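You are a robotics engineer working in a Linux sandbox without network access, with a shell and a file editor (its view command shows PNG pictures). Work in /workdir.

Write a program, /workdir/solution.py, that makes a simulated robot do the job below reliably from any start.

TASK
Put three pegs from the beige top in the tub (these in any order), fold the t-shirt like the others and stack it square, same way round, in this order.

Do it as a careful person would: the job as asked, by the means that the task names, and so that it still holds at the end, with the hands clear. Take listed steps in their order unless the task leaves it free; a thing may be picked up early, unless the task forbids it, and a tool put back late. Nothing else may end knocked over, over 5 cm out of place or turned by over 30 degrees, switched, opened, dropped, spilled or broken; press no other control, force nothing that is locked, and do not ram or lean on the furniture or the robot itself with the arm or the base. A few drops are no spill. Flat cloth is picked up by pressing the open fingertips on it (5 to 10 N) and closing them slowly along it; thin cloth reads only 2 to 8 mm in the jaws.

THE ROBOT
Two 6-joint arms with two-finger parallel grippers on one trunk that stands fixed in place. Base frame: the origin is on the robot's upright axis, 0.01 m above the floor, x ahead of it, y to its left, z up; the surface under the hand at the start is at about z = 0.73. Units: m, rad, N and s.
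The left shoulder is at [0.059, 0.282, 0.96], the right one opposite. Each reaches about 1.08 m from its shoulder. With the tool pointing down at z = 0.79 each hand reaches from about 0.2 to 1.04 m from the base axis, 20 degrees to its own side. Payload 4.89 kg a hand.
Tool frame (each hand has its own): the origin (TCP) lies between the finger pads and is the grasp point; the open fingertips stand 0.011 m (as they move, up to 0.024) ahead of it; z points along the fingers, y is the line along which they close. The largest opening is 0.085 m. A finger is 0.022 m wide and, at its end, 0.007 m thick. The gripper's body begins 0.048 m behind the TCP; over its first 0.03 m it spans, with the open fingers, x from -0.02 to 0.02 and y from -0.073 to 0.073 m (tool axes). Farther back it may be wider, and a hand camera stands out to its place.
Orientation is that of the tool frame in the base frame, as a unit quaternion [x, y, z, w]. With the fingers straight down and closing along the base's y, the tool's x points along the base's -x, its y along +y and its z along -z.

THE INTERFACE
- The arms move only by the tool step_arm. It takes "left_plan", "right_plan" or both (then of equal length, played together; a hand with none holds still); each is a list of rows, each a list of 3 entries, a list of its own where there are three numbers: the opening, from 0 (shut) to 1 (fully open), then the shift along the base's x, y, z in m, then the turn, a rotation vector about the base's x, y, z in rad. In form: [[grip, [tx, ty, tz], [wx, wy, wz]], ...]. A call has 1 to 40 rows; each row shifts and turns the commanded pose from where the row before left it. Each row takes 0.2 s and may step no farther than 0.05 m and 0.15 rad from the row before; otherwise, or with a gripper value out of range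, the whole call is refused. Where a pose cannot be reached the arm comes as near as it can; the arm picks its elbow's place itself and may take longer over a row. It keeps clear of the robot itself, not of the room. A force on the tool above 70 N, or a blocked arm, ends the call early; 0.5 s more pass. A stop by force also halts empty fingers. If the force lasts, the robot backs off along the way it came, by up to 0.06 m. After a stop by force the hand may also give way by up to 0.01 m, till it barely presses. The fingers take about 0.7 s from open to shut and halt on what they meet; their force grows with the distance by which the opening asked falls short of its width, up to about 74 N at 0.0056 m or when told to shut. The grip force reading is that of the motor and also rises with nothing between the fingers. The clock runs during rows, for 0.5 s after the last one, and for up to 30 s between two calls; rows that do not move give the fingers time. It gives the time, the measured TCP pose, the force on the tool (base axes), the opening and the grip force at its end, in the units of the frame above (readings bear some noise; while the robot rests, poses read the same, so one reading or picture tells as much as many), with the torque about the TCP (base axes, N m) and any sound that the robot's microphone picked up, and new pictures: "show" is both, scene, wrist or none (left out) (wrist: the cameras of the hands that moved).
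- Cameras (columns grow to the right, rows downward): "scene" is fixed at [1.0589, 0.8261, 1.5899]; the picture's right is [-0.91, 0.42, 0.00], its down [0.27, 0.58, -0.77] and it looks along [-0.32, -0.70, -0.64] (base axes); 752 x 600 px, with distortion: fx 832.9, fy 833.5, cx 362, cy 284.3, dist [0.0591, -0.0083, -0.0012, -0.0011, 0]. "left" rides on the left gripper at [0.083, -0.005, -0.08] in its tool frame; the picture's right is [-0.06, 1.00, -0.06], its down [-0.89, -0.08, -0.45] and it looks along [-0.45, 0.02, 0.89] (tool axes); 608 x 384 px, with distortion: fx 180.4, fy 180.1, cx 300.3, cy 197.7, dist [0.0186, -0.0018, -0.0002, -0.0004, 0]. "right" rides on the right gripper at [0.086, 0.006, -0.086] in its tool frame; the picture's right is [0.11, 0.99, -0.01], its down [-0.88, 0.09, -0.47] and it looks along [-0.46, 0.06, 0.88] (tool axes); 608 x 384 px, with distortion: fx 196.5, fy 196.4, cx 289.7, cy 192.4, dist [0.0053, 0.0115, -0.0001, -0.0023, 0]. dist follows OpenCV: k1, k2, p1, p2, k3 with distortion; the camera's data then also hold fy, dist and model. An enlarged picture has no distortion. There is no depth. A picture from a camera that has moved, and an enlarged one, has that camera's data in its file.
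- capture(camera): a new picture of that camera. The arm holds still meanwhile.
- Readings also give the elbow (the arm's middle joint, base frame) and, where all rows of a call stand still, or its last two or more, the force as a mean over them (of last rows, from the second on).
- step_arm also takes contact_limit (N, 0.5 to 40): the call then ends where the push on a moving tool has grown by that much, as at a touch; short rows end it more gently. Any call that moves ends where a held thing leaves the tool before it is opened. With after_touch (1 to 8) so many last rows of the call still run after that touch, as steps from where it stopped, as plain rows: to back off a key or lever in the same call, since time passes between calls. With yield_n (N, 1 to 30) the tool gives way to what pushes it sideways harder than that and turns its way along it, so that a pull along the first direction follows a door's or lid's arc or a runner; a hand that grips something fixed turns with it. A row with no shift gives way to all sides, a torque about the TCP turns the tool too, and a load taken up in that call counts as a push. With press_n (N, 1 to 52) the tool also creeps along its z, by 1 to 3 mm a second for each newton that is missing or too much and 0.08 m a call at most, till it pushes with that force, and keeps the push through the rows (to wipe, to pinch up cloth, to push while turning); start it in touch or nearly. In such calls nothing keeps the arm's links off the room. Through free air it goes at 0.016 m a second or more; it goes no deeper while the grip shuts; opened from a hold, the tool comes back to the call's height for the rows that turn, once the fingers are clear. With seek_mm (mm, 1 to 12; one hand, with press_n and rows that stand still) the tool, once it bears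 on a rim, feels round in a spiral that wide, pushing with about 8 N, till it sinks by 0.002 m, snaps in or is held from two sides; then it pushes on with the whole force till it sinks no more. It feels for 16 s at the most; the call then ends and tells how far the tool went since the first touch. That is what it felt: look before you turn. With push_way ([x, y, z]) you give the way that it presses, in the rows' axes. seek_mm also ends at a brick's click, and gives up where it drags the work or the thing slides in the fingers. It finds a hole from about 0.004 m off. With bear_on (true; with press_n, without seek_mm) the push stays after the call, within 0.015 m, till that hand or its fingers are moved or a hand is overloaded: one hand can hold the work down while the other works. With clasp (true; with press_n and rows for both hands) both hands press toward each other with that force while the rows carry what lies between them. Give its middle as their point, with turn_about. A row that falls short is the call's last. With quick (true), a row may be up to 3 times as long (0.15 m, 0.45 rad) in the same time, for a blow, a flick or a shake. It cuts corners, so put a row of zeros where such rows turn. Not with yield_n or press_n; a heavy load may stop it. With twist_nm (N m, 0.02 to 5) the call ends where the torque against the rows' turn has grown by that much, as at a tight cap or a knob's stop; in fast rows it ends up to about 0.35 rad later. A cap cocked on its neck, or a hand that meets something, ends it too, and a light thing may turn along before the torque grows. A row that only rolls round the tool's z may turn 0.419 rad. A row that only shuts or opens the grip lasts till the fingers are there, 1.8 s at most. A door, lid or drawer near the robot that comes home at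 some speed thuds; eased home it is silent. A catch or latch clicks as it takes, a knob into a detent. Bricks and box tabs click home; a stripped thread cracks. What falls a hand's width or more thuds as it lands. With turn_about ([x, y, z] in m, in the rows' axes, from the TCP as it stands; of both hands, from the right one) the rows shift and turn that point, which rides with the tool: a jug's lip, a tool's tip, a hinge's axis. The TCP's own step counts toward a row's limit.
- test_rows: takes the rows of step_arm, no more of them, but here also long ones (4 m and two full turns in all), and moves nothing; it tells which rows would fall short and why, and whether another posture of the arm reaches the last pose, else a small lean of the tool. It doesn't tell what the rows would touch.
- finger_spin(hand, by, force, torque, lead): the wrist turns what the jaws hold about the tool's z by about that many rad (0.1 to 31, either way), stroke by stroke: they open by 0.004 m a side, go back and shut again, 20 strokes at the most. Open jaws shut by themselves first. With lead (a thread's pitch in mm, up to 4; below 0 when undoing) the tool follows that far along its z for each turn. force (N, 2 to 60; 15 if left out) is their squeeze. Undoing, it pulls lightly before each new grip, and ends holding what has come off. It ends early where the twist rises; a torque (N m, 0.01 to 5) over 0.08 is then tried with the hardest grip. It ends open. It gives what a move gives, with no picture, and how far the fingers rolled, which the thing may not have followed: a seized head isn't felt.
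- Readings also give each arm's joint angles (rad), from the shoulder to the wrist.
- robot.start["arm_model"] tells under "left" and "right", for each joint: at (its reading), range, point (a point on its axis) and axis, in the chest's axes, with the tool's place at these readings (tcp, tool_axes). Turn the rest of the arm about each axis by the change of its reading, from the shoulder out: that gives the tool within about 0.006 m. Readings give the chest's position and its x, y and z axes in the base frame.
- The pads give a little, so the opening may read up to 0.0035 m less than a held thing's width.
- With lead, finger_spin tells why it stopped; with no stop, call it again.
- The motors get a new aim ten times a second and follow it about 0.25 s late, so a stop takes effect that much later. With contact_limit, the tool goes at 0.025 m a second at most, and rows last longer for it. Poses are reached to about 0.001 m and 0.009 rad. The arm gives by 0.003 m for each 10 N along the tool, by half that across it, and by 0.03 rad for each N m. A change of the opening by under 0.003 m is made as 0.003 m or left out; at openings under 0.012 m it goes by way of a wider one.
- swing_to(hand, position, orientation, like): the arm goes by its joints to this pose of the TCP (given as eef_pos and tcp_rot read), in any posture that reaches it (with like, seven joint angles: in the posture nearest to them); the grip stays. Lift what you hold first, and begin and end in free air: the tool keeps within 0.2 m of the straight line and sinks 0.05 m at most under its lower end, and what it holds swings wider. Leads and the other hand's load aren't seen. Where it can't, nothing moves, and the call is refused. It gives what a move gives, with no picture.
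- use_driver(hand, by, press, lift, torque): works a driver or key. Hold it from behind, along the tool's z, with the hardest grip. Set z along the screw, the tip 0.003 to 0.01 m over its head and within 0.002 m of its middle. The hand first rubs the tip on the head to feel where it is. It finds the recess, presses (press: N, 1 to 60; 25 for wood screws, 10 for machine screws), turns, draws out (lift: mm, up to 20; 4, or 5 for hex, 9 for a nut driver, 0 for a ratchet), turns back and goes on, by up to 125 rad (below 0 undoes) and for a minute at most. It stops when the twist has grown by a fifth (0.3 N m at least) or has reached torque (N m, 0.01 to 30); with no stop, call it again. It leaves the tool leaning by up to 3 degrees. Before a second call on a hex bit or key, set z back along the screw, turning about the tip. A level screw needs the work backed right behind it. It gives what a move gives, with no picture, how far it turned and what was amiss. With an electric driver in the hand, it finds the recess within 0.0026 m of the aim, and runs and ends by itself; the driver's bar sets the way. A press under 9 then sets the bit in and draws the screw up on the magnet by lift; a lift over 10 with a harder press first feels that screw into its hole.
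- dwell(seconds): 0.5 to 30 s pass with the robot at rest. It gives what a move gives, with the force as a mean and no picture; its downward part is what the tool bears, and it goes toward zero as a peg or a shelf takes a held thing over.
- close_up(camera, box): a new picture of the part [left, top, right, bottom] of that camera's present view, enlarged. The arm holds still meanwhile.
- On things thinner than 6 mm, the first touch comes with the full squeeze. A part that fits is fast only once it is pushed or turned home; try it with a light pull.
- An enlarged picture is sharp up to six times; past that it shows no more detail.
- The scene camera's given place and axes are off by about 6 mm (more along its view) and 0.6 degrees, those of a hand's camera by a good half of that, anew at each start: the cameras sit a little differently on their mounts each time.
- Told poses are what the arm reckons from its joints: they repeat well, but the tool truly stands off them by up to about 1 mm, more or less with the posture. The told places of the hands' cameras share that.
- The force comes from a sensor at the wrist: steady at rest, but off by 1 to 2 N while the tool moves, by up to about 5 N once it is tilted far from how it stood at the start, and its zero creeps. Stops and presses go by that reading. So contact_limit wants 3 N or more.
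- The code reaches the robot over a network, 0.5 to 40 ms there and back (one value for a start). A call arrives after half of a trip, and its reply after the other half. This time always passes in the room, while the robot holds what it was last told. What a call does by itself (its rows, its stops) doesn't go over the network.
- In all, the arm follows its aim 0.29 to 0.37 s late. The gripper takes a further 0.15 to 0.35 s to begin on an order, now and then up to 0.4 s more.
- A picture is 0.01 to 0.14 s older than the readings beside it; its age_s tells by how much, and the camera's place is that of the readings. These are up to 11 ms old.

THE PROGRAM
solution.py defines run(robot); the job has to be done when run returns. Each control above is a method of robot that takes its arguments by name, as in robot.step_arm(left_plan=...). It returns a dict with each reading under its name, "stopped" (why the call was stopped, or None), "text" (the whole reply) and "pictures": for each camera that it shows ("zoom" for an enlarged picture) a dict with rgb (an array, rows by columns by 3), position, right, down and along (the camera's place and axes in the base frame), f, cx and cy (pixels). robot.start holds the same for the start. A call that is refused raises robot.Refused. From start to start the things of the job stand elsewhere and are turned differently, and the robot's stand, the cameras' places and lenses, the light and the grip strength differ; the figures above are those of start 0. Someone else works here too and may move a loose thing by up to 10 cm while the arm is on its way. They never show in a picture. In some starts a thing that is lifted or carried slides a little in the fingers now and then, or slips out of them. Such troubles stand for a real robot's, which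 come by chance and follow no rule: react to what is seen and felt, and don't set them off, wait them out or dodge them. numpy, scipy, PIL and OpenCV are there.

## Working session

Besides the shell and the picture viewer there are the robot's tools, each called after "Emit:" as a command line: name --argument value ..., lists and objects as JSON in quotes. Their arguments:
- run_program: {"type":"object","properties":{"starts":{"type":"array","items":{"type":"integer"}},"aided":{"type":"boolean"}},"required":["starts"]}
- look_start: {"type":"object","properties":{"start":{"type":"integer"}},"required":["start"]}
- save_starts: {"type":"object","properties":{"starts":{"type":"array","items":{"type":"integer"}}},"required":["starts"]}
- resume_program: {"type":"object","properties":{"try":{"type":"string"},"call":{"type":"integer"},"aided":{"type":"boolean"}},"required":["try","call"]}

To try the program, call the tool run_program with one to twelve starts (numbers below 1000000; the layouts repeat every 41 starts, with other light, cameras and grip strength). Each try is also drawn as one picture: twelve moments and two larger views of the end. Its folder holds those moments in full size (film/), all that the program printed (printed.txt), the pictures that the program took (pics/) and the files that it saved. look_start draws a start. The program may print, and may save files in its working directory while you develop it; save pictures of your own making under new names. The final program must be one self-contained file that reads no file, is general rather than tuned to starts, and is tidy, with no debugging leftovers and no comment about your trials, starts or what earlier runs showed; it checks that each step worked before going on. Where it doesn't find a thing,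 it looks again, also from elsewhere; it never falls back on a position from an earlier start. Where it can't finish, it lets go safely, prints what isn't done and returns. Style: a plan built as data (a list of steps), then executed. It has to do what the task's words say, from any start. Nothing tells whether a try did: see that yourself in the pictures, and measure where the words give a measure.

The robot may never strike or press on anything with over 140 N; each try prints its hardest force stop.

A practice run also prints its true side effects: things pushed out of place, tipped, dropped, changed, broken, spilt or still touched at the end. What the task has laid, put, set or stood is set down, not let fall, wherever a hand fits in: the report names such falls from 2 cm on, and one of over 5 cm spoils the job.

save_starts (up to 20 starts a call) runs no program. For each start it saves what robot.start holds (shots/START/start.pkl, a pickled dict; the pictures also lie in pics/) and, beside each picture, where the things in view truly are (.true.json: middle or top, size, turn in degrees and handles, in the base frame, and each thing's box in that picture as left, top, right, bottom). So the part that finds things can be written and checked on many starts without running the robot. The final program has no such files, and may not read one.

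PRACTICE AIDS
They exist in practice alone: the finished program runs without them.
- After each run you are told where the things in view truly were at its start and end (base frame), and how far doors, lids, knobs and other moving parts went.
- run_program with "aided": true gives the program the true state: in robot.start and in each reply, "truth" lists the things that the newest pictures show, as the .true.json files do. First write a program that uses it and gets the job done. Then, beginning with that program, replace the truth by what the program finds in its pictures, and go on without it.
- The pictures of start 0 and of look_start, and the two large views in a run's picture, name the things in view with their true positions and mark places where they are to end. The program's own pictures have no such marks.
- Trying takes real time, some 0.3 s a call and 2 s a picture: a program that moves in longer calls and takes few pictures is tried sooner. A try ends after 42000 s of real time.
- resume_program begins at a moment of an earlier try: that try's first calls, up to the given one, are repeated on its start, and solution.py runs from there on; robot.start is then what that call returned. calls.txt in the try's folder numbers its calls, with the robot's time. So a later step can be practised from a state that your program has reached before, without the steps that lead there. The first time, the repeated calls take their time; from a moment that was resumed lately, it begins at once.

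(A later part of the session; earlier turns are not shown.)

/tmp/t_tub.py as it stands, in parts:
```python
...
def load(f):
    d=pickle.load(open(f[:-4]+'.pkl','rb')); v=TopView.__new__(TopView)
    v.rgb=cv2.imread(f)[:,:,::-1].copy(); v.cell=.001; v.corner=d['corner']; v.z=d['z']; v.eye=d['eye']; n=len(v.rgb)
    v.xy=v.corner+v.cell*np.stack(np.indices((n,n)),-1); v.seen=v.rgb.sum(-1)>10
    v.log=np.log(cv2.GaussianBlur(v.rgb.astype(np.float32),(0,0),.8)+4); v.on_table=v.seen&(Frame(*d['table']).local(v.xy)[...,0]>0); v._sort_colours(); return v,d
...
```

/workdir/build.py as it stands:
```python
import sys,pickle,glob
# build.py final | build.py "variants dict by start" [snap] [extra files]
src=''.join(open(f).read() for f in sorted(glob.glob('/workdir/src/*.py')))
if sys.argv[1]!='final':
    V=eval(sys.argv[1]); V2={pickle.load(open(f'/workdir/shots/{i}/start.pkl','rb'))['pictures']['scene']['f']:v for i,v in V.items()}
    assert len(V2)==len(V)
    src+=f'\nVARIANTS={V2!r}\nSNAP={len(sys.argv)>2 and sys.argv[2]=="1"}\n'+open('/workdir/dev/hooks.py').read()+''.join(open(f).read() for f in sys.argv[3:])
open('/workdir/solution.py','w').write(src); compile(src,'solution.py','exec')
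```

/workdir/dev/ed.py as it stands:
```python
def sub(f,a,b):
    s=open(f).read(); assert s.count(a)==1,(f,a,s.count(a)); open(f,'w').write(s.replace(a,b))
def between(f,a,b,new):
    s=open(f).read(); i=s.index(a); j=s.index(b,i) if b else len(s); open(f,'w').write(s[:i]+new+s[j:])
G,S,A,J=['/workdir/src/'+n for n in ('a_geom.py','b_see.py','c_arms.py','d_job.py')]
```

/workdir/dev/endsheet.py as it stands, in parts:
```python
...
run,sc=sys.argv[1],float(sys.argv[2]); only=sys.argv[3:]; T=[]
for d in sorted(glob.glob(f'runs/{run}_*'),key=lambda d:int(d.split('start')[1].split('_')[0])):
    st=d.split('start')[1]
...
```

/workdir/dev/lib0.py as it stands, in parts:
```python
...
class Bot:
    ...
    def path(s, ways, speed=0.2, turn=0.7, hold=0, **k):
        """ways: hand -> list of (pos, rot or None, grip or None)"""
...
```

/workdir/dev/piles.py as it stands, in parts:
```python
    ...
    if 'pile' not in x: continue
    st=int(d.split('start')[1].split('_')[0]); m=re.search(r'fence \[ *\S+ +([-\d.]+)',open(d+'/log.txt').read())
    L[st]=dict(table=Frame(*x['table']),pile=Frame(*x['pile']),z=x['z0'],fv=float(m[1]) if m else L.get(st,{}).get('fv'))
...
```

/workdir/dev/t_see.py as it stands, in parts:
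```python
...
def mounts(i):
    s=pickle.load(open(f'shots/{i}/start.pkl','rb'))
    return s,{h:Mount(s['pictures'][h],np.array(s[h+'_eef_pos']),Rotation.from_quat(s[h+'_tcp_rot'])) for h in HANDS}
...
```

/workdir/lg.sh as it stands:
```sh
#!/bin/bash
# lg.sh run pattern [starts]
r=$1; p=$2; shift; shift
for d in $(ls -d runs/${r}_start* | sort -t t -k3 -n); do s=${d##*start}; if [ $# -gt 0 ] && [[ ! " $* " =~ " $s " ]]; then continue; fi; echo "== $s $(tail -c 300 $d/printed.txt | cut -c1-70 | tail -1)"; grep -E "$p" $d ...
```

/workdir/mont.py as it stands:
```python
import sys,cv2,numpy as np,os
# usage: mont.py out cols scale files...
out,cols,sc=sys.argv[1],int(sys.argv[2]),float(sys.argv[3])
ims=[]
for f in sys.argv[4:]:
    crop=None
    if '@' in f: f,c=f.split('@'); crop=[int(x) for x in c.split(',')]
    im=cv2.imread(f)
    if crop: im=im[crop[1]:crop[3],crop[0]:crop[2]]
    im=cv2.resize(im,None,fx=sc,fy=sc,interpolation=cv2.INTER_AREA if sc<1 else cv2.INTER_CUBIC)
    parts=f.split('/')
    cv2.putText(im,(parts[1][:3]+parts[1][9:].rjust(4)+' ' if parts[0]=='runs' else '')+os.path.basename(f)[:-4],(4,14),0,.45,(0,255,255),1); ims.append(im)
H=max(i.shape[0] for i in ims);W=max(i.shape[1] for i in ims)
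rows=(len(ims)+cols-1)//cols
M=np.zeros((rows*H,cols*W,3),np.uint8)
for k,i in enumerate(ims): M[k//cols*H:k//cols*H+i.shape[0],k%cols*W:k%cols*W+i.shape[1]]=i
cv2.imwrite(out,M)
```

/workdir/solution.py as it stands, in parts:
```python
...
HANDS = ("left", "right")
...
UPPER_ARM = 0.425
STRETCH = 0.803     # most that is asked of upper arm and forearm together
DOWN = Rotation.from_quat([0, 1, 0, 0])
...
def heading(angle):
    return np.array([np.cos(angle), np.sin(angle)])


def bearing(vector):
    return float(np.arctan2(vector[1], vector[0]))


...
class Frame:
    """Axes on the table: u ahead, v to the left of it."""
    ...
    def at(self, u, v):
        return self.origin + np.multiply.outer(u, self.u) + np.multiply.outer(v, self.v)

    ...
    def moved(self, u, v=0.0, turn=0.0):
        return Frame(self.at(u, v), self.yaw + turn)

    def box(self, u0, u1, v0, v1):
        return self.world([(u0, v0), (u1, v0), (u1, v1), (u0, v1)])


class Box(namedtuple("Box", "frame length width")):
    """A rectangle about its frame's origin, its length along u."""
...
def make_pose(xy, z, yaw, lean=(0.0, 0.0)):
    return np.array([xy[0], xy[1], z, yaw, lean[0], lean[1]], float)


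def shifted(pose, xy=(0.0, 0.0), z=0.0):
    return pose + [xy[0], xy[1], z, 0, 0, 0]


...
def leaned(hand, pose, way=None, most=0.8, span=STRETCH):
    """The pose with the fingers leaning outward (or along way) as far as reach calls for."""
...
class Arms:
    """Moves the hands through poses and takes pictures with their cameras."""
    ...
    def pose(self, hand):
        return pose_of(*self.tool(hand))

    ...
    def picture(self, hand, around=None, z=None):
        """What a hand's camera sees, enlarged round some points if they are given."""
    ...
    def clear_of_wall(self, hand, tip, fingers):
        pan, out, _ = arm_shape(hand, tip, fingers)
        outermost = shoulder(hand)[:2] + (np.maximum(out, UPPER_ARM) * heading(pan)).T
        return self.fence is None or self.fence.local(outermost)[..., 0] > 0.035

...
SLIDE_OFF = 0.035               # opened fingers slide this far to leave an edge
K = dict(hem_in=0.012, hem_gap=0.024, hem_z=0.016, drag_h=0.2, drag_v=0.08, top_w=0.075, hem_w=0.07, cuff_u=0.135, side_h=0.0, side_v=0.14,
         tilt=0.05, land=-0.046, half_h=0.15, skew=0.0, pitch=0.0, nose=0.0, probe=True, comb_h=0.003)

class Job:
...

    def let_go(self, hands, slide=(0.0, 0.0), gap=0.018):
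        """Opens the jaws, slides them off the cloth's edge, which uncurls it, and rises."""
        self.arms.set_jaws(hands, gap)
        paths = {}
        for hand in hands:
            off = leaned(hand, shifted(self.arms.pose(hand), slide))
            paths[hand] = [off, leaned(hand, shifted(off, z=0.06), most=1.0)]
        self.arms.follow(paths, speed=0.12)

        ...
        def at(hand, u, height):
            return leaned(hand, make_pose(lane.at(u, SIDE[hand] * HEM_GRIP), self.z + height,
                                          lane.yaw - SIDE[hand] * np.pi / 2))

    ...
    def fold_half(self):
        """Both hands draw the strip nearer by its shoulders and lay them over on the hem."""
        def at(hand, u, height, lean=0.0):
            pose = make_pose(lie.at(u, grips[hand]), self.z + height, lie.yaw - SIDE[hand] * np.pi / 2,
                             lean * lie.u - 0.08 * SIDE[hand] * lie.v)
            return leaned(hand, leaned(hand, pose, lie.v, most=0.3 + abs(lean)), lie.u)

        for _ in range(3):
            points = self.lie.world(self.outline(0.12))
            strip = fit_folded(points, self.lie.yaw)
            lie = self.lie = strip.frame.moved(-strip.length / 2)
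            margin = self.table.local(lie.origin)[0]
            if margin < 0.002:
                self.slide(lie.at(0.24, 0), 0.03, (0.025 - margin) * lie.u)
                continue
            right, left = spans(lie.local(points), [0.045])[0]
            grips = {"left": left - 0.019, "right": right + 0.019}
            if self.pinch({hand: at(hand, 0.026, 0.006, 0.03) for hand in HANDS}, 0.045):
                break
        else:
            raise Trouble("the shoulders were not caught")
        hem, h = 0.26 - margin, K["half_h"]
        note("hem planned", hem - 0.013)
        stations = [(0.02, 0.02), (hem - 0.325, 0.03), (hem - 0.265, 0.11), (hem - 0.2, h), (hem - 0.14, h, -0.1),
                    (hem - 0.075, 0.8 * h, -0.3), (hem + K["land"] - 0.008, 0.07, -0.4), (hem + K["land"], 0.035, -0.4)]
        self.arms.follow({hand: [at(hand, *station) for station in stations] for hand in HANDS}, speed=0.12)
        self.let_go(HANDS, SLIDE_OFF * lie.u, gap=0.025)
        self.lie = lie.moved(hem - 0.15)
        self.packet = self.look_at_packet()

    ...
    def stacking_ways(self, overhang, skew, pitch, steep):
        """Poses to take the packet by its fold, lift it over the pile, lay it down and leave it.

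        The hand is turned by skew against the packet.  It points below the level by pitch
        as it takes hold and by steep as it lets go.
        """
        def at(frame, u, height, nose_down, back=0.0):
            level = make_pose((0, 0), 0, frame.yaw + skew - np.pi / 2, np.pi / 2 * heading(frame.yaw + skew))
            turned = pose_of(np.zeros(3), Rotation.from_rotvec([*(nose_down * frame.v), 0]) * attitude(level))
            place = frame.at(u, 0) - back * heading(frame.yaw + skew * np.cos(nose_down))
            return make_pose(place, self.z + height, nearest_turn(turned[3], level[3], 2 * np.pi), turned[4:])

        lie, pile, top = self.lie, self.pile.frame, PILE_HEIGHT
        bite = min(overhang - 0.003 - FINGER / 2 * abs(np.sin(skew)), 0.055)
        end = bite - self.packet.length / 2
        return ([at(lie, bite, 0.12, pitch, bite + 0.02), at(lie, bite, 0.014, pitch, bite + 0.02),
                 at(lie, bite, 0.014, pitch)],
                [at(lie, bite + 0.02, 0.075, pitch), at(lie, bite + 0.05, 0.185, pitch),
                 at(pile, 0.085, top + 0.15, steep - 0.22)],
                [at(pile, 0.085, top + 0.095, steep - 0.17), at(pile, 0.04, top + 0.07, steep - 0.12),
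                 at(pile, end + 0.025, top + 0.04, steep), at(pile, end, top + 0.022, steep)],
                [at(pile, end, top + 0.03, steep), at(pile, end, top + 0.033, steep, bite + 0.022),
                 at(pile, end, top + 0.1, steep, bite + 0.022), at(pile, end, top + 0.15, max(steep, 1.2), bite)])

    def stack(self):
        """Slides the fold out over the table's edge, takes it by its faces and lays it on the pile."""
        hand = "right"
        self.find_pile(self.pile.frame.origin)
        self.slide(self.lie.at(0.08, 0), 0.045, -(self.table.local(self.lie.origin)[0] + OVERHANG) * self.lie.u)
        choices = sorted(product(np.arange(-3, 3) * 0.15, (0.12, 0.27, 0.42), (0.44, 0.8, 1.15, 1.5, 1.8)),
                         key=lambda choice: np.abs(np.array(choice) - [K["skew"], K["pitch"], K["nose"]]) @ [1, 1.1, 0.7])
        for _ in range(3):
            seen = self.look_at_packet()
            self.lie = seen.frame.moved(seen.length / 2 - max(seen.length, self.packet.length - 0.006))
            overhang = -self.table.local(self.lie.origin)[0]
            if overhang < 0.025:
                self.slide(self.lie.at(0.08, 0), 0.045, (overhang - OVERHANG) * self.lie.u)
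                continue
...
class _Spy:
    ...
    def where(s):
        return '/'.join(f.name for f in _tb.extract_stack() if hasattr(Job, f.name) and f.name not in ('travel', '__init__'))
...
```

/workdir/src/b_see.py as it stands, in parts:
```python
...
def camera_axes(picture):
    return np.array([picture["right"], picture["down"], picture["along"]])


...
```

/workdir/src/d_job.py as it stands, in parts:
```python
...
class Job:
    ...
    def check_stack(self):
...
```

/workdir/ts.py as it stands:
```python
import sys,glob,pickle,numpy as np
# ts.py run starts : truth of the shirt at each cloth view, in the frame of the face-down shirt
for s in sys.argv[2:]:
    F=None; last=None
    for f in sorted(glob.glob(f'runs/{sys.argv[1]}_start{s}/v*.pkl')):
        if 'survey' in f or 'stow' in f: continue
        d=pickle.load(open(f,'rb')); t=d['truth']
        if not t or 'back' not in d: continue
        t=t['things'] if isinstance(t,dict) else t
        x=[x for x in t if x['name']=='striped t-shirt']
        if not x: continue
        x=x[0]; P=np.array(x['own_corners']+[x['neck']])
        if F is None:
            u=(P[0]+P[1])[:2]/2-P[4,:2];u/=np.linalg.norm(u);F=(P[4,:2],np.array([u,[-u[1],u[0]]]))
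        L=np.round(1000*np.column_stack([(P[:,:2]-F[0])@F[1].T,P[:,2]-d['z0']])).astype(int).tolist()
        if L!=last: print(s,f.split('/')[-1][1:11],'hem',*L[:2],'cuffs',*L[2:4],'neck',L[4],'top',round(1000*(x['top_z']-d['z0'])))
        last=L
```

View /workdir/pics/m0.png

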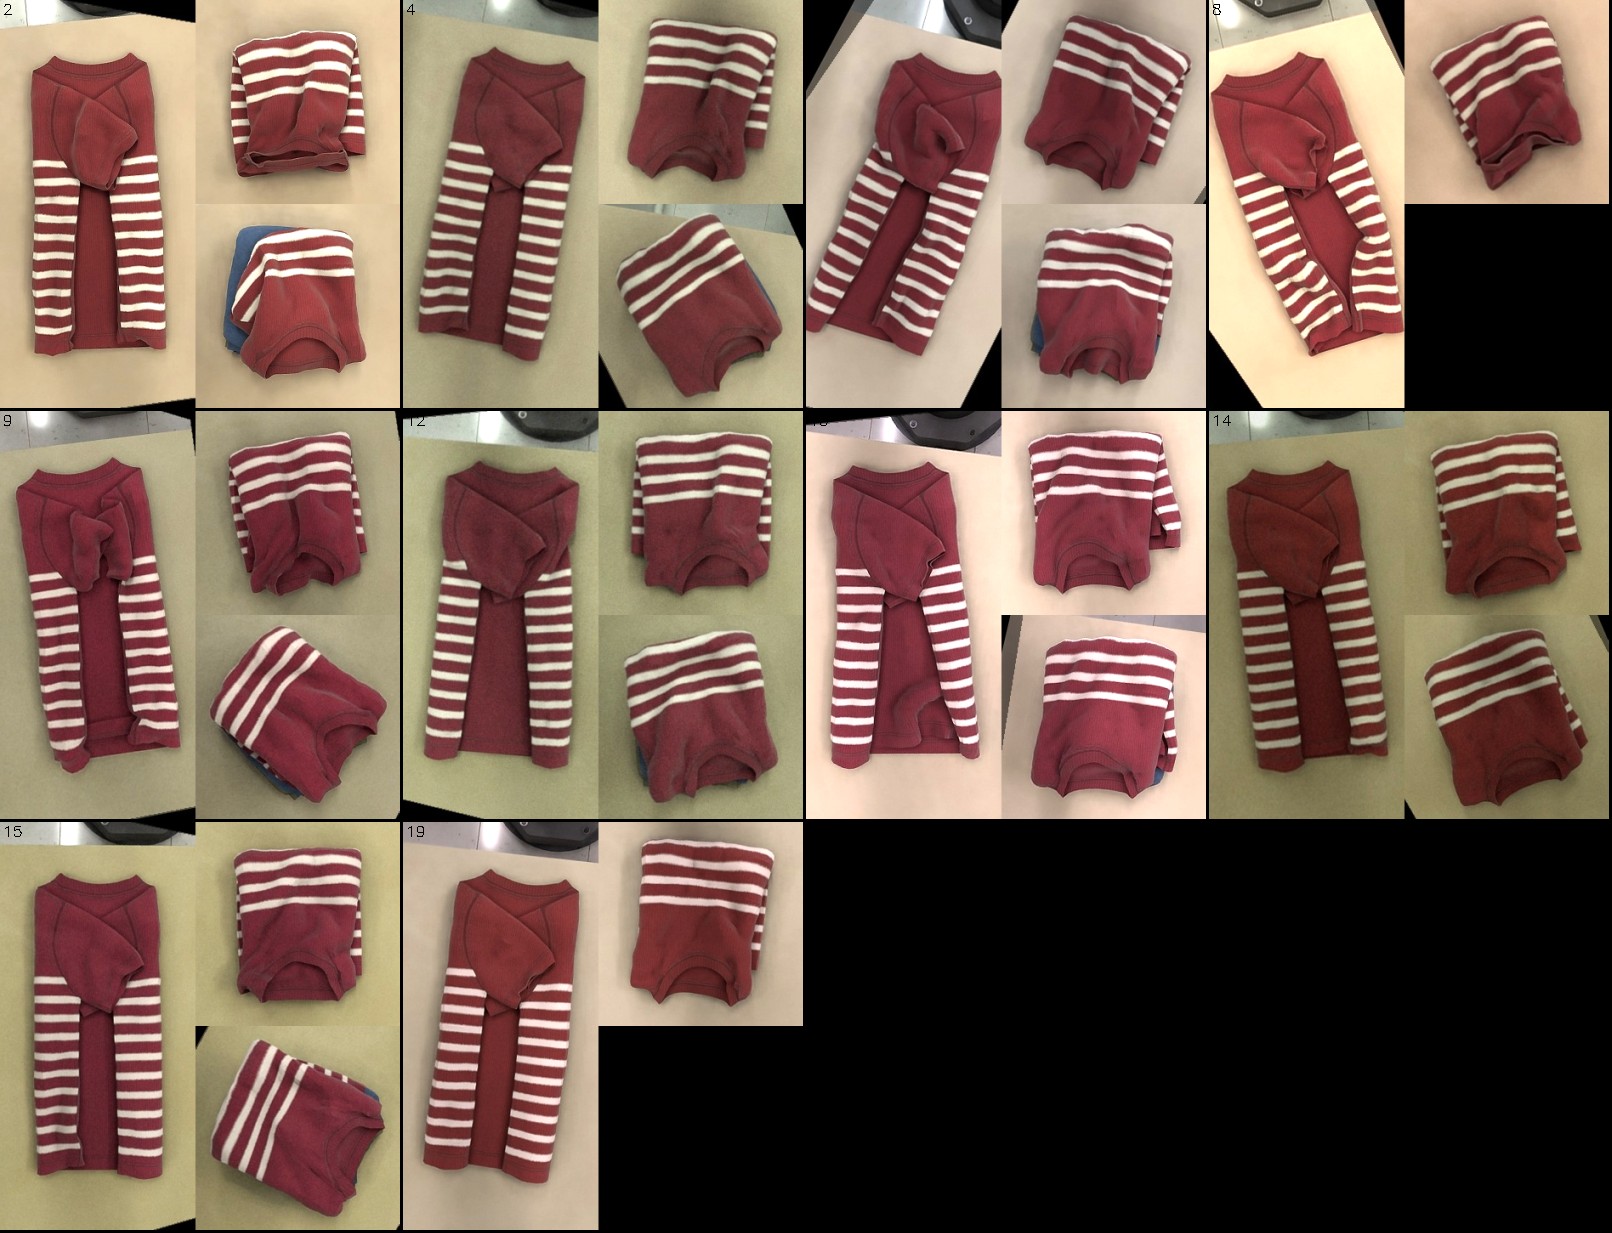

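```bash
cd /workdir && cat > dev/fin.py <<'E'
import sys,glob,pickle,numpy as np
for d in sorted(glob.glob(f'runs/{sys.argv[1]}_*'),key=lambda d:int(d.split('start')[1].split('_')[0])):
    f=sorted(glob.glob(d+'/v*check_stack.pkl'))
    if not f: continue
    x=pickle.load(open(f[-1],'rb')); t=x['truth']
    if not t: continue
    t=t['things'] if isinstance(t,dict) else t
    if len(sys.argv)>2: print(t); break
    s=[a for a in t if a['name']=='striped t-shirt'][0]; b=[a for a in t if 'blue' in a['name']]
    o,y=x['pile']; R=np.array([[np.cos(y),np.sin(y)],[-np.sin(y),np.cos(y)]])
    loc=lambda P:np.round(1000*np.column_stack([(np.atleast_2d(P)[:,:2]-o)@R.T,np.atleast_2d(P)[:,2]-x['z0']])).astype(int).tolist()
    print(d.split('start')[1],'c',*loc(s['centre']),'size',s.get('size'),'hem',*loc(s['own_corners'][:2]),'cuffs',*loc(s['own_corners'][2:]),'neck',*loc(s['neck']),'top',round(1000*(s['top_z']-x['z0'])),'blue',b and loc(b[0]['centre']))
E
python3 dev/fin.py 012 1; python3 dev/fin.py 012; python3 ts.py 012 2 8 12 15 | grep -E "half|stack|check"
```

```text
[{'name': 'peg', 'centre': [0.826, 0.229, 0.749], 'size': [0.07, 0.012, 0.009], 'yaw': -73.0, 'tilt': 0, 'foot_top_z': [0.744, 0.753]}, {'name': 'shirt tub', 'top': [0.849, 0.237, 0.744], 'size': [0.095, 0.095], 'yaw': -73.0}, {'name': 'peg', 'centre': [0.874, 0.24, 0.749], 'size': [0.07, 0.012, 0.009], 'yaw': -73.0, 'tilt': 0, 'foot_top_z': [0.744, 0.753]}, {'name': 'peg', 'centre': [0.85, 0.235, 0.749], 'size': [0.07, 0.012, 0.009], 'yaw': -73.0, 'tilt': 0, 'foot_top_z': [0.744, 0.753]}, {'name': 'striped t-shirt', 'centre': [0.815, -0.344, 0.796], 'corners': [[0.879, -0.263, 0.795], [0.731, -0.284, 0.782], [0.744, -0.388, 0.8], [0.88, -0.408, 0.799]], 'top_z': 0.833, 'own_corners': [[0.881, -0.322, 0.79],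 [0.816, -0.341, 0.787], [0.827, -0.34, 0.779], [0.851, -0.326, 0.789]], 'lies_open': 0.23, 'neck': [0.89, -0.336, 0.795]}, {'name': 'folded blue t-shirt', 'centre': [0.805, -0.352, 0.768], 'corners': [[0.721, -0.289, 0.77], [0.712, -0.4, 0.76], [0.891, -0.413, 0.762], [0.897, -0.299, 0.76]], 'top_z': 0.779}, {'name': 'folded green t-shirt', 'centre': [0.812, -0.359, 0.749], 'corners': [[0.733, -0.293, 0.753], [0.719, -0.401, 0.753], [0.893, -0.422, 0.755], [0.907, -0.312, 0.755]], 'top_z': 0.759}]
2 c [7, 10, 56] size None hem [72, 37, 50] [8, 13, 47] cuffs [19, 15, 39] [42, 30, 49] neck [82, 24, 55] top 93 blue [[-2, 1, 28]]
4 c [-18, -5, 55] size None hem [30, 28, 55] [20, -16, 46] cuffs [29, -3, 41] [12, -48, 62] neck [72, 2, 41] top 83 blue [[0, 0, 28]]
7 c [-13, 0, 52] size None hem [22, 21, 55] [47, -28, 54] cuffs [25, -57, 51] [22, 40, 57] neck [79, 4, 52] top 76 blue [[-1, -1, 28]]
9 c [-4, 4, 56] size None hem [52, 21, 49] [45, -29, 55] cuffs [47, -52, 58] [54, 22, 55] neck [80, 12, 43] top 77 blue [[0, 2, 29]]
12 c [-13, 4, 55] size None hem [47, 46, 47] [25, -43, 58] cuffs [33, 21, 55] [14, -34, 71] neck [78, 16, 42] top 83 blue [[1, 0, 29]]
13 c [-8, -7, 53] size None hem [51, 72, 47] [54, -12, 50] cuffs [47, 11, 46] [10, -58, 52] neck [86, -5, 41] top 73 blue [[2, -1, 28]]
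14 c [-10, -2, 54] size None hem [61, 69, 46] [49, -8, 49] cuffs [46, 3, 45] [9, -51, 59] neck [82, 0, 44] top 75 blue [[0, 2, 28]]
15 c [-16, 1, 54] size None hem [54, 38, 48] [35, -28, 52] cuffs [37, 14, 47] [2, -54, 58] neck [76, -4, 42] top 74 blue [[0, 0, 29]]
2 184_stack. hem [38, 32, 8] [43, -37, 14] cuffs [30, -47, 15] [17, 35, 10] neck [78, 2, 16] top 40
2 194_check_ hem [183, -291, 50] [118, -308, 47] cuffs [129, -308, 39] [153, -294, 49] neck [192, -305, 55] top 93
8 200_stack. hem [82, 3, 18] [75, -7, 13] cuffs [82, -53, 12] [51, -38, 23] neck [118, 9, 2] top 37
12 158_stack. hem [67, 40, 15] [71, -50, 7] cuffs [53, 22, 9] [36, -47, 12] neck [100, 15, 3] top 31
12 174_check_ hem [225, -304, 47] [223, -395, 58] cuffs [217, -332, 55] [211, -389, 71] neck [262, -326, 42] top 83
15 152_stack. hem [57, 22, 14] [48, -29, 13] cuffs [48, -13, 10] [6, -54, 15] neck [84, -2, 9] top 43
15 162_check_ hem [175, -291, 48] [228, -334, 52] cuffs [190, -316, 47] [241, -374, 58] neck [222, -287, 42] top 74
```

```bash
cd /workdir && ls dev && python3 - <<'E'
exec(open('dev/ed.py').read())
sub(A,"[..., 0] > 0.035","[..., 0] > WALL_MARGIN")
sub(G,"STRETCH = 0.803 ","WALL_MARGIN = 0.057  # least distance of the arm's joints from the table's end by the wall\nSTRETCH = 0.803 ")
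sub(J,"""                [at(pile, end, top + 0.03, steep), at(pile, end, top + 0.033, steep, bite + 0.022),
                 at(pile, end, top + 0.1, steep, bite + 0.022), at(pile, end, top + 0.15, max(steep, 1.2), bite)])""",
"""                [at(pile, end, top + 0.03, steep), at(pile, end, top + 0.033, steep + 0.15, bite + 0.022),
                 at(pile, end, top + 0.1, steep + 0.15, bite + 0.022),
                 at(pile, end, top + 0.15, max(steep + 0.1, 1.2), bite)])""")
sub(J,"(0.44, 0.8, 1.15, 1.5, 1.8)","(0.44, 0.8, 1.1, 1.3, 1.5, 1.65, 1.8)")
sub(J,"end = bite - self.packet.length / 2","end = bite - self.packet.length / 2 + K['fwd']")
sub(J,"land=-0.046,","land=-0.062, land_h=0.035, drop=0.008, off=0.045, fwd=0.003,")
sub(J,"""(hem - 0.075, 0.8 * h, -0.3), (hem + K["land"] - 0.008, 0.07, -0.4), (hem + K["land"], 0.035, -0.4)]""","""(hem - 0.085, 0.8 * h, -0.3), (hem + K["land"] - 0.008, 0.07, -0.4), (hem + K["land"], K["land_h"], -0.4)]""")
sub(J,"self.let_go(HANDS, SLIDE_OFF * lie.u, gap=0.025)","self.let_go(HANDS, K['off'] * lie.u, gap=0.025, drop=K['drop'])")
sub(J,"def let_go(self, hands, slide=(0.0, 0.0), gap=0.018):","def let_go(self, hands, slide=(0.0, 0.0), gap=0.018, drop=0.0):")
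sub(J,"shifted(self.arms.pose(hand), slide))","shifted(self.arms.pose(hand), slide, -drop))")
E
cat > rs.py <<'E'
import sys,glob,pickle,re,os,numpy as np
# rs.py RUN step "variants" snap [last step]: solution that goes on from the first call of a step in the tries of RUN
run,step,V=sys.argv[1],sys.argv[2],eval(sys.argv[3]); snap=len(sys.argv)>4 and sys.argv[4]=='1'; stop=sys.argv[5] if len(sys.argv)>5 else None
ST={}
for d in sorted(glob.glob(f'runs/{run}_*')):
    st=int(d.split('start')[1]); log=open(d+'/log.txt').read()
    m=re.search(r'^\[(\d+)\] '+step+r'[/ ]',log,re.M)
    if not m: continue
    n=int(m[1])-1
    x=pickle.load(open(sorted(glob.glob(d+f'/v*_{step}.pkl'))[0],'rb')); x.pop('truth')
    clock=float(open(d+'/calls.txt').read().split('\n%d '%n)[1].split()[0])
    x['fv']=float(re.search(r'fence \[ *\S+ +([-\d.]+)',log)[1]); x['K']=V.get(st,V.get('all',{}))
    p=re.search(r'packet \(\(([\d.]+)\), \(([\d.]+)',log); x['packet']=p and (float(p[1]),float(p[2]))
    ST[clock]=x; print(os.path.basename(d),n,end='; ')
os.system(f'python3 build.py "{{}}" {int(snap)}')
open('solution.py','a').write(f'''
from numpy import array
ST={ST!r}
def _restore(j):
    x=ST[min(ST,key=lambda c:abs(c-j.arms.reading['clock']))]; K.update(x['K'])
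    j.z=x['z0']; j.table=Frame(*x['table']); j.tub=Box(Frame(*x['tub']),.1,.1); j.pile=Box(Frame(*x['pile']),.169,.152)
    if 'back' in x: j.lie=Frame(*x['back']); j.shirt_at=j.lie.at(.18,0)
    else: j.shirt_at=j.table.at(.2,0)
    if x['packet'] and 'back' in x: j.packet=Box(j.lie.moved(x['packet'][0]/2),*x['packet'])
    j.arms.fence=j.table.moved(.25,x['fv'],np.pi/2)
    for h in HANDS: j.arms.mounts[h].error=x['err'][h]
_n=[s.__name__ for _,s in PLAN]
PLAN=[('restore',_restore)]+PLAN[_n.index({step!r}):{f"_n.index({stop!r})+1" if stop else ""}]
'''+''.join(open(f).read() for f in os.environ.get('X','').split()))
E
cat > dev/side.py <<'E'

# side view of the laying, by the left hand
_mv=Arms.move
def _mv2(self,hand,*poses,**o):
    if self.robot.where()=='stack' and o.get('speed') in (0.14,0.08,0.008):
        if o['speed']==0.14:
            _mv(self,hand,*poses,**o); poses=poses[-1:]
            t=poses[0][:2]; w=heading(bearing(t-np.array([.55,.3])))
            _mv(self,'left',leaned('left',make_pose(t-0.27*w,0.87,bearing(w)+np.pi if 0 else bearing(w),0.75*w),most=1.1))
        for p in poses:
            _mv(self,hand,p,**o)
            pic=self.picture('left',Frame(p[:2],0).box(-.15,.15,-.12,.12),0.84); cv2.imwrite(f'side{self.robot.n:03d}.jpg',pic['rgb'][:,:,::-1])
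        return False
    return _mv(self,hand,*poses,**o)
Arms.move=_mv2
E
X=dev/side.py python3 rs.py 012 fold_half "{}" 0
```

```text
common.py
e1.py
e2.py
e3.py
ed.py
endsheet.py
fin.py
hooks.py
lib0.py
offl.py
piles.py
probe_wall.py
t_see.py
vis.py
012_start12 138; 012_start13 140; 012_start14 122; 012_start15 133; 012_start19 127; 012_start2 165; 012_start4 137; 012_start7 141; 012_start8 179; 012_start9 198; 
```

Emit:
resume_program --try "012_start2" --call 165 --aided true

```text
start 2: the program crashed; ended at 274 s after 0 calls; force stops 0; side effects: none; picture: runs/014_start2/film.png
truly, at the start (base frame, m): peg middle [0.736, 0.295, 0.745], turned -74.0 degrees; shirt tub top [0.849, 0.237, 0.744], turned -73.0 degrees; peg middle [0.755, 0.113, 0.745], turned -112.0 degrees; peg middle [0.692, 0.267, 0.745], turned -59.0 degrees; striped t-shirt middle [0.856, -0.065, 0.742], its own corners (two of the hem, then the upper outer ends) [[0.652, 0.033, 0.742], [0.703, -0.231, 0.745], [0.982, -0.253, 0.743], [0.902, 0.157, 0.743]], the middle of its top edge [1.014, -0.034, 0.742], 100% lying open; folded blue t-shirt middle [0.807, -0.353, 0.769]; tub middle [0.849, 0.237, 0.756], turned -73.0 degrees; folded green t-shirt middle [0.813, -0.359, 0.75]
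truly, at the end (base frame, m): peg middle [0.826, 0.229, 0.749], turned -73.0 degrees; shirt tub top [0.849, 0.237, 0.744], turned -73.0 degrees; peg middle [0.874, 0.24, 0.749], turned -73.0 degrees; peg middle [0.85, 0.235, 0.749], turned -73.0 degrees; striped t-shirt middle [0.851, -0.035, 0.748], its own corners (two of the hem, then the upper outer ends) [[1.018, -0.002, 0.749], [1.025, -0.066, 0.758], [0.775, 0.005, 0.767], [0.761, -0.009, 0.753]], the middle of its top edge [0.691, -0.04, 0.742], 53% lying open; folded blue t-shirt middle [0.807, -0.353, 0.769]; folded green t-shirt middle [0.813, -0.359, 0.75]
Traceback (most recent call last):
  File "solution.py", line 1291, in run
    K.update(VARIANTS.get(robot.start['pictures']['scene']['f'], {})) if 'K' in globals() else 0
                          ~~~~~~~~~~~~~~~~~~~~~~~^^^^^^^^^
KeyError: 'scene'
```

Emit:
resume_program --try "012_start8" --call 179 --aided true

```text
start 8: the program crashed; ended at 342 s after 0 calls; force stops 0; side effects: none; picture: runs/015_start8/film.png
truly, at the start (base frame, m): peg middle [0.672, 0.221, 0.755], turned -74.0 degrees; shirt tub top [0.817, 0.378, 0.754], turned -71.0 degrees; peg middle [0.714, 0.409, 0.755], turned -82.0 degrees; peg middle [0.744, 0.278, 0.755], turned -116.0 degrees; striped t-shirt middle [0.88, 0.078, 0.753], its own corners (two of the hem, then the upper outer ends) [[0.667, 0.154, 0.751], [0.749, -0.103, 0.754], [1.03, -0.089, 0.752], [0.866, 0.228, 0.779]], the middle of its top edge [1.031, 0.133, 0.751], 100% lying open; tub middle [0.817, 0.378, 0.766], turned -71.0 degrees
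truly, at the end (base frame, m): peg middle [0.843, 0.382, 0.759], turned -71.0 degrees; shirt tub top [0.819, 0.378, 0.754], turned -71.0 degrees; peg middle [0.825, 0.377, 0.759], turned -71.0 degrees; peg middle [0.801, 0.369, 0.759], turned -71.0 degrees; striped t-shirt middle [0.859, 0.097, 0.757], its own corners (two of the hem, then the upper outer ends) [[1.011, 0.155, 0.768], [1.007, 0.142, 0.764], [0.787, 0.111, 0.777], [0.81, 0.032, 0.761]], the middle of its top edge [0.708, 0.045, 0.751], 52% lying open; tub middle [0.819, 0.378, 0.766], turned -71.0 degrees
Traceback (most recent call last):
  File "solution.py", line 1291, in run
    K.update(VARIANTS.get(robot.start['pictures']['scene']['f'], {})) if 'K' in globals() else 0
                          ~~~~~~~~~~~~~~~~~~~~~~~^^^^^^^^^
KeyError: 'scene'
```

```bash
cd /workdir && sed -i "s/robot.start\['pictures'\]\['scene'\]\['f'\]/robot.start['pictures'].get('scene',{}).get('f')/" dev/hooks.py && X=dev/side.py python3 rs.py 012 fold_half "{}" 0 >/dev/null
```

```text
(no output)
```

Emit:
resume_program --try "012_start2" --call 165 --aided true

```text
start 2: the program ran to its end; ended at 367 s after 49 calls; force stops 0; side effects: none; picture: runs/016_start2/film.png
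truly, at the start (base frame, m): peg middle [0.736, 0.295, 0.745], turned -74.0 degrees; shirt tub top [0.849, 0.237, 0.744], turned -73.0 degrees; peg middle [0.755, 0.113, 0.745], turned -112.0 degrees; peg middle [0.692, 0.267, 0.745], turned -59.0 degrees; striped t-shirt middle [0.856, -0.065, 0.742], its own corners (two of the hem, then the upper outer ends) [[0.652, 0.033, 0.742], [0.703, -0.231, 0.745], [0.982, -0.253, 0.743], [0.902, 0.157, 0.743]], the middle of its top edge [1.014, -0.034, 0.742], 100% lying open; folded blue t-shirt middle [0.807, -0.353, 0.769]; tub middle [0.849, 0.237, 0.756], turned -73.0 degrees; folded green t-shirt middle [0.813, -0.359, 0.75]
truly, at the end (base frame, m): peg middle [0.826, 0.229, 0.749], turned -73.0 degrees; shirt tub top [0.849, 0.237, 0.744], turned -73.0 degrees; peg middle [0.874, 0.24, 0.749], turned -73.0 degrees; peg middle [0.85, 0.235, 0.749], turned -73.0 degrees; striped t-shirt middle [0.805, -0.348, 0.795], its own corners (two of the hem, then the upper outer ends) [[0.877, -0.33, 0.796], [0.883, -0.407, 0.79], [0.855, -0.399, 0.8], [0.832, -0.314, 0.799]], the middle of its top edge [0.886, -0.341, 0.797], 26% lying open; folded blue t-shirt middle [0.806, -0.353, 0.768]
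```

Emit:
resume_program --try "012_start8" --call 179 --aided true

```text
start 8: the program ran to its end; ended at 447 s after 51 calls; force stops 0; side effects: none; picture: runs/017_start8/film.png
truly, at the start (base frame, m): peg middle [0.672, 0.221, 0.755], turned -74.0 degrees; shirt tub top [0.817, 0.378, 0.754], turned -71.0 degrees; peg middle [0.714, 0.409, 0.755], turned -82.0 degrees; peg middle [0.744, 0.278, 0.755], turned -116.0 degrees; striped t-shirt middle [0.88, 0.078, 0.753], its own corners (two of the hem, then the upper outer ends) [[0.667, 0.154, 0.751], [0.749, -0.103, 0.754], [1.03, -0.089, 0.752], [0.866, 0.228, 0.779]], the middle of its top edge [1.031, 0.133, 0.751], 100% lying open; tub middle [0.817, 0.378, 0.766], turned -71.0 degrees
truly, at the end (base frame, m): peg middle [0.843, 0.382, 0.759], turned -71.0 degrees; shirt tub top [0.819, 0.378, 0.754], turned -71.0 degrees; peg middle [0.825, 0.377, 0.759], turned -71.0 degrees; peg middle [0.801, 0.369, 0.759], turned -71.0 degrees; striped t-shirt middle [0.878, -0.272, 0.802], its own corners (two of the hem, then the upper outer ends) [[0.889, -0.224, 0.815], [0.912, -0.23, 0.797], [0.93, -0.236, 0.801], [0.915, -0.268, 0.811]], the middle of its top edge [0.902, -0.186, 0.795], 28% lying open
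```

```bash
cd /workdir; rm -f pics/m0.png; for r in 016 017; do ./lg.sh $r "^(result|choice|packet)|stopped"; python3 dev/fin.py $r; done; python3 mont.py pics/m0.png 4 0.55 runs/016*/side*.jpg $(ls runs/016*/v*.jpg | sed -n '2p;5p') $(ls runs/017*/v*.jpg | sed -n '2p;5p')
```

```text
== 2 
packet ((0.1586), (0.1503)) [0.0835 0.0270] -0.1286
packet ((0.1610), (0.1527)) [-0.0311  0.0388] -0.0983
choice ((0.0), 0.12, 0.44) 0.0311
result [0.166 0.148] [-8.  8. -4. 10.] 0.07 pile [0.171 0.153]
2 c [-2, 5, 55] size None hem [68, 28, 56] [80, -48, 50] cuffs [51, -42, 60] [22, 41, 59] neck [78, 18, 57] top 88 blue [[-1, 0, 28]]
== 8 
packet ((0.1668), (0.1341)) [ 0.0858 -0.0217] 0.1236
packet ((0.1642), (0.1380)) [-0.0386 -0.0385] 0.1703
choice ((0.0), 0.12, 1.3) 0.0386
result [0.182 0.15 ] [ 5. 16.  1. 12.] 0.13 pile [0.169 0.152]
8 c [-3, 2, 53] size None hem [45, 14, 66] [50, -9, 48] cuffs [53, -28, 52] [18, -29, 62] neck [85, 20, 46] top 77 blue [[0, 1, 29]]
```

View /workdir/pics/m0.png

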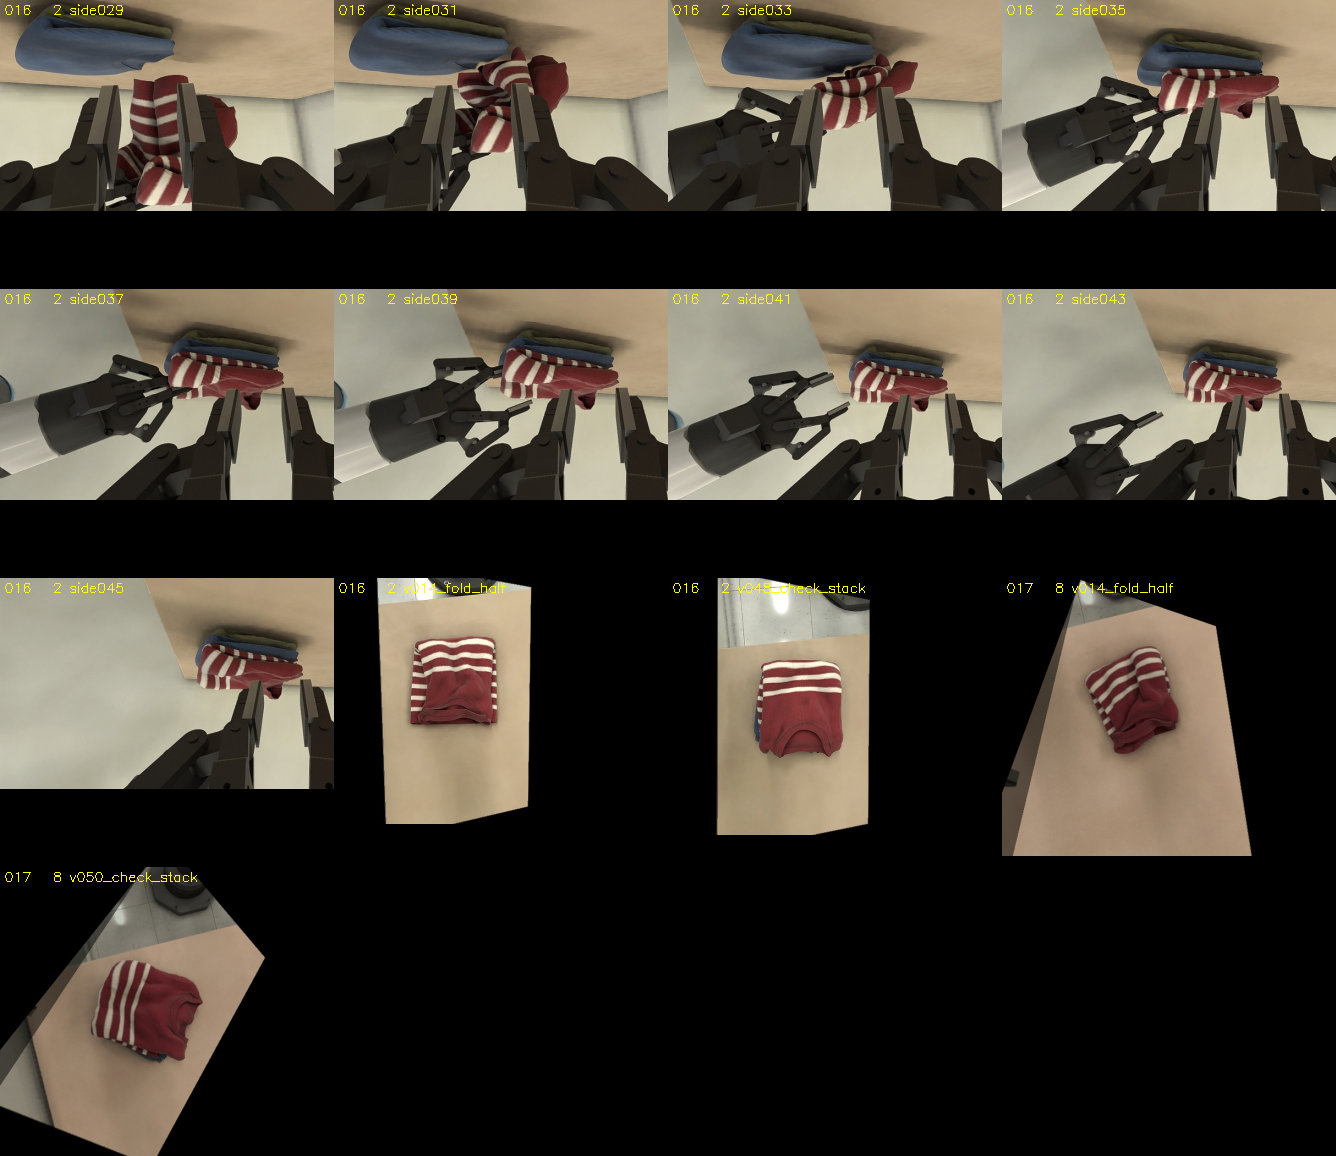

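```bash
cd /workdir && cat > dev/rel.py <<'E'

# close views of the half fold
_fo=Arms.follow
def _shot(self):
    sc=self.robot.r.capture(camera='scene')['pictures']['scene'] if not hasattr(self,'_sc') else self._sc; self._sc=sc
    if not hasattr(self,'_c'): self._c=(self.pose('left')[:3]+self.pose('right')[:3])/2*[1,1,0]+[0.04,0,0.79]
    r=camera_axes(sc)@(self._c-sc['position']); x,y=sc['cx']+sc['f']*r[0]/r[2],sc['cy']+sc['f']*r[1]/r[2]
    x=max(x,101)
    p=self.robot.close_up(camera='scene',box=[int(x-100),int(y-80),int(x+100),int(y+80)])['pictures']['zoom']
    cv2.imwrite(f'side{self.robot.n:03d}.jpg',p['rgb'][:,:,::-1])
def _fo2(self,paths,speed=0.22,gap=None,**o):
    w=self.robot.where()
    if w=='fold_half' and len(paths['left'])>5:
        n=len(paths['left']); _fo(self,{h:p[:n-3] for h,p in paths.items()},speed)
        for i in range(n-3,n): _fo(self,{h:[p[i]] for h,p in paths.items()},speed); _shot(self)
        return False
    if w=='fold_half/let_go':
        _shot(self)
        _fo(self,{h:[(self.pose(h)+p[0])/2] for h,p in paths.items()},speed); _shot(self)
        for i in range(len(paths['left'])): _fo(self,{h:[p[i]] for h,p in paths.items()},speed); _shot(self)
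        return False
    return _fo(self,paths,speed,gap,**o)
Arms.follow=_fo2
E
X=dev/rel.py python3 rs.py 012 fold_half "{}" 0 fold_half >/dev/null
```

```text
(no output)
```

Emit:
resume_program --try "012_start2" --call 165 --aided true

```text
start 2: the program ran to its end; ended at 317 s after 28 calls; force stops 0; side effects: none; picture: runs/018_start2/film.png
truly, at the start (base frame, m): peg middle [0.736, 0.295, 0.745], turned -74.0 degrees; shirt tub top [0.849, 0.237, 0.744], turned -73.0 degrees; peg middle [0.755, 0.113, 0.745], turned -112.0 degrees; peg middle [0.692, 0.267, 0.745], turned -59.0 degrees; striped t-shirt middle [0.856, -0.065, 0.742], its own corners (two of the hem, then the upper outer ends) [[0.652, 0.033, 0.742], [0.703, -0.231, 0.745], [0.982, -0.253, 0.743], [0.902, 0.157, 0.743]], the middle of its top edge [1.014, -0.034, 0.742], 100% lying open; folded blue t-shirt middle [0.807, -0.353, 0.769]; tub middle [0.849, 0.237, 0.756], turned -73.0 degrees; folded green t-shirt middle [0.813, -0.359, 0.75]
truly, at the end (base frame, m): peg middle [0.826, 0.229, 0.749], turned -73.0 degrees; shirt tub top [0.849, 0.237, 0.744], turned -73.0 degrees; peg middle [0.874, 0.24, 0.749], turned -73.0 degrees; peg middle [0.85, 0.235, 0.749], turned -73.0 degrees; striped t-shirt middle [0.805, -0.036, 0.755], its own corners (two of the hem, then the upper outer ends) [[0.865, -0.002, 0.748], [0.87, -0.075, 0.754], [0.857, -0.08, 0.754], [0.841, -0.012, 0.749]], the middle of its top edge [0.855, -0.03, 0.781], 26% lying open; folded blue t-shirt middle [0.807, -0.353, 0.769]
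```

```bash
cd /workdir; rm -f pics/m0.png; python3 mont.py pics/m0.png 4 0.5 runs/018*/side*.jpg
```

```text
(no output)
```

View /workdir/pics/m0.png

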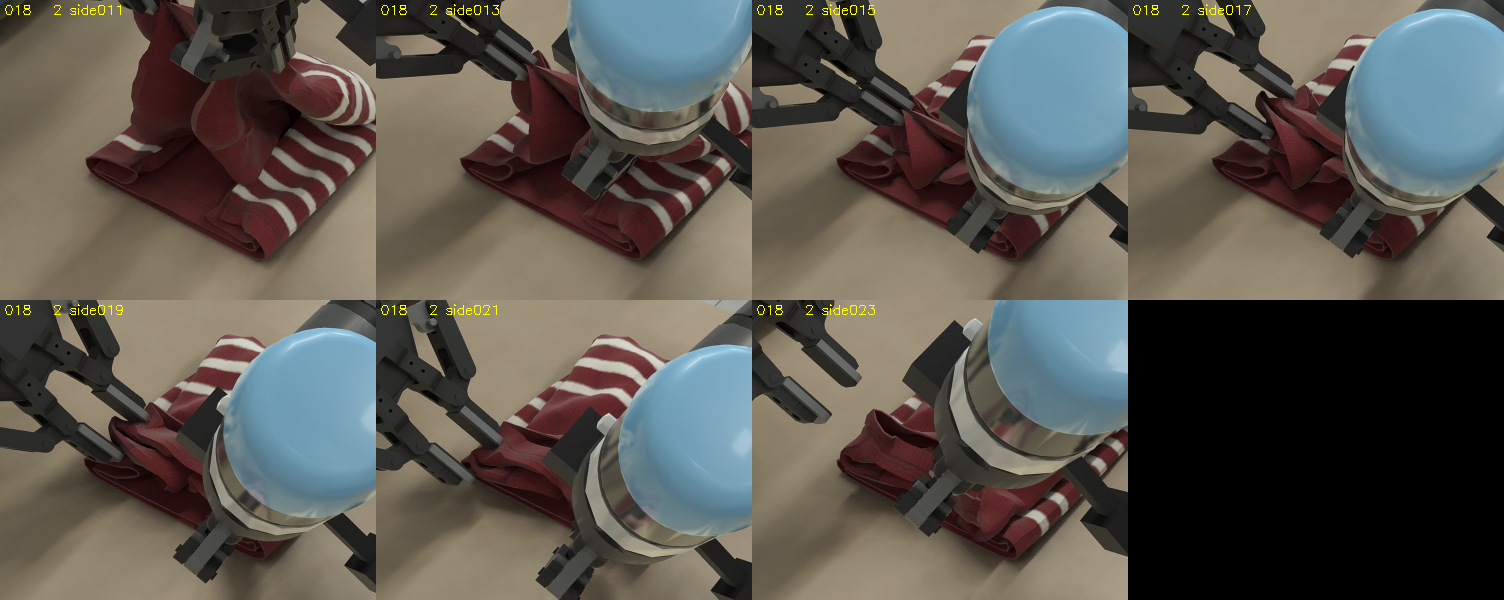

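```bash
cd /workdir && X=dev/rel.py python3 rs.py 012 fold_half "{'all':dict(off=0.08,drop=0.012)}" 0 fold_half >/dev/null
```

```text
(no output)
```

Emit:
resume_program --try "012_start2" --call 165 --aided true

```text
start 2: the program ran to its end; ended at 316 s after 28 calls; force stops 0; side effects: none; picture: runs/019_start2/film.png
truly, at the start (base frame, m): peg middle [0.736, 0.295, 0.745], turned -74.0 degrees; shirt tub top [0.849, 0.237, 0.744], turned -73.0 degrees; peg middle [0.755, 0.113, 0.745], turned -112.0 degrees; peg middle [0.692, 0.267, 0.745], turned -59.0 degrees; striped t-shirt middle [0.856, -0.065, 0.742], its own corners (two of the hem, then the upper outer ends) [[0.652, 0.033, 0.742], [0.703, -0.231, 0.745], [0.982, -0.253, 0.743], [0.902, 0.157, 0.743]], the middle of its top edge [1.014, -0.034, 0.742], 100% lying open; folded blue t-shirt middle [0.807, -0.353, 0.769]; tub middle [0.849, 0.237, 0.756], turned -73.0 degrees; folded green t-shirt middle [0.813, -0.359, 0.75]
truly, at the end (base frame, m): peg middle [0.826, 0.229, 0.749], turned -73.0 degrees; shirt tub top [0.849, 0.237, 0.744], turned -73.0 degrees; peg middle [0.874, 0.24, 0.749], turned -73.0 degrees; peg middle [0.85, 0.235, 0.749], turned -73.0 degrees; striped t-shirt middle [0.807, -0.034, 0.755], its own corners (two of the hem, then the upper outer ends) [[0.863, -0.003, 0.748], [0.868, -0.067, 0.753], [0.857, -0.081, 0.752], [0.843, -0.009, 0.75]], the middle of its top edge [0.854, -0.032, 0.775], 25% lying open; folded blue t-shirt middle [0.807, -0.353, 0.769]
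```

Emit:
resume_program --try "012_start8" --call 179 --aided true

```text
start 8: the program ran to its end; ended at 386 s after 28 calls; force stops 0; side effects: none; picture: runs/020_start8/film.png
truly, at the start (base frame, m): peg middle [0.672, 0.221, 0.755], turned -74.0 degrees; shirt tub top [0.817, 0.378, 0.754], turned -71.0 degrees; peg middle [0.714, 0.409, 0.755], turned -82.0 degrees; peg middle [0.744, 0.278, 0.755], turned -116.0 degrees; striped t-shirt middle [0.88, 0.078, 0.753], its own corners (two of the hem, then the upper outer ends) [[0.667, 0.154, 0.751], [0.749, -0.103, 0.754], [1.03, -0.089, 0.752], [0.866, 0.228, 0.779]], the middle of its top edge [1.031, 0.133, 0.751], 100% lying open; tub middle [0.817, 0.378, 0.766], turned -71.0 degrees
truly, at the end (base frame, m): peg middle [0.843, 0.382, 0.759], turned -71.0 degrees; shirt tub top [0.819, 0.378, 0.754], turned -71.0 degrees; peg middle [0.825, 0.377, 0.759], turned -71.0 degrees; peg middle [0.801, 0.369, 0.759], turned -71.0 degrees; striped t-shirt middle [0.822, 0.087, 0.765], its own corners (two of the hem, then the upper outer ends) [[0.874, 0.111, 0.767], [0.87, 0.1, 0.759], [0.882, 0.061, 0.761], [0.846, 0.061, 0.772]], the middle of its top edge [0.881, 0.117, 0.788], 24% lying open
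```

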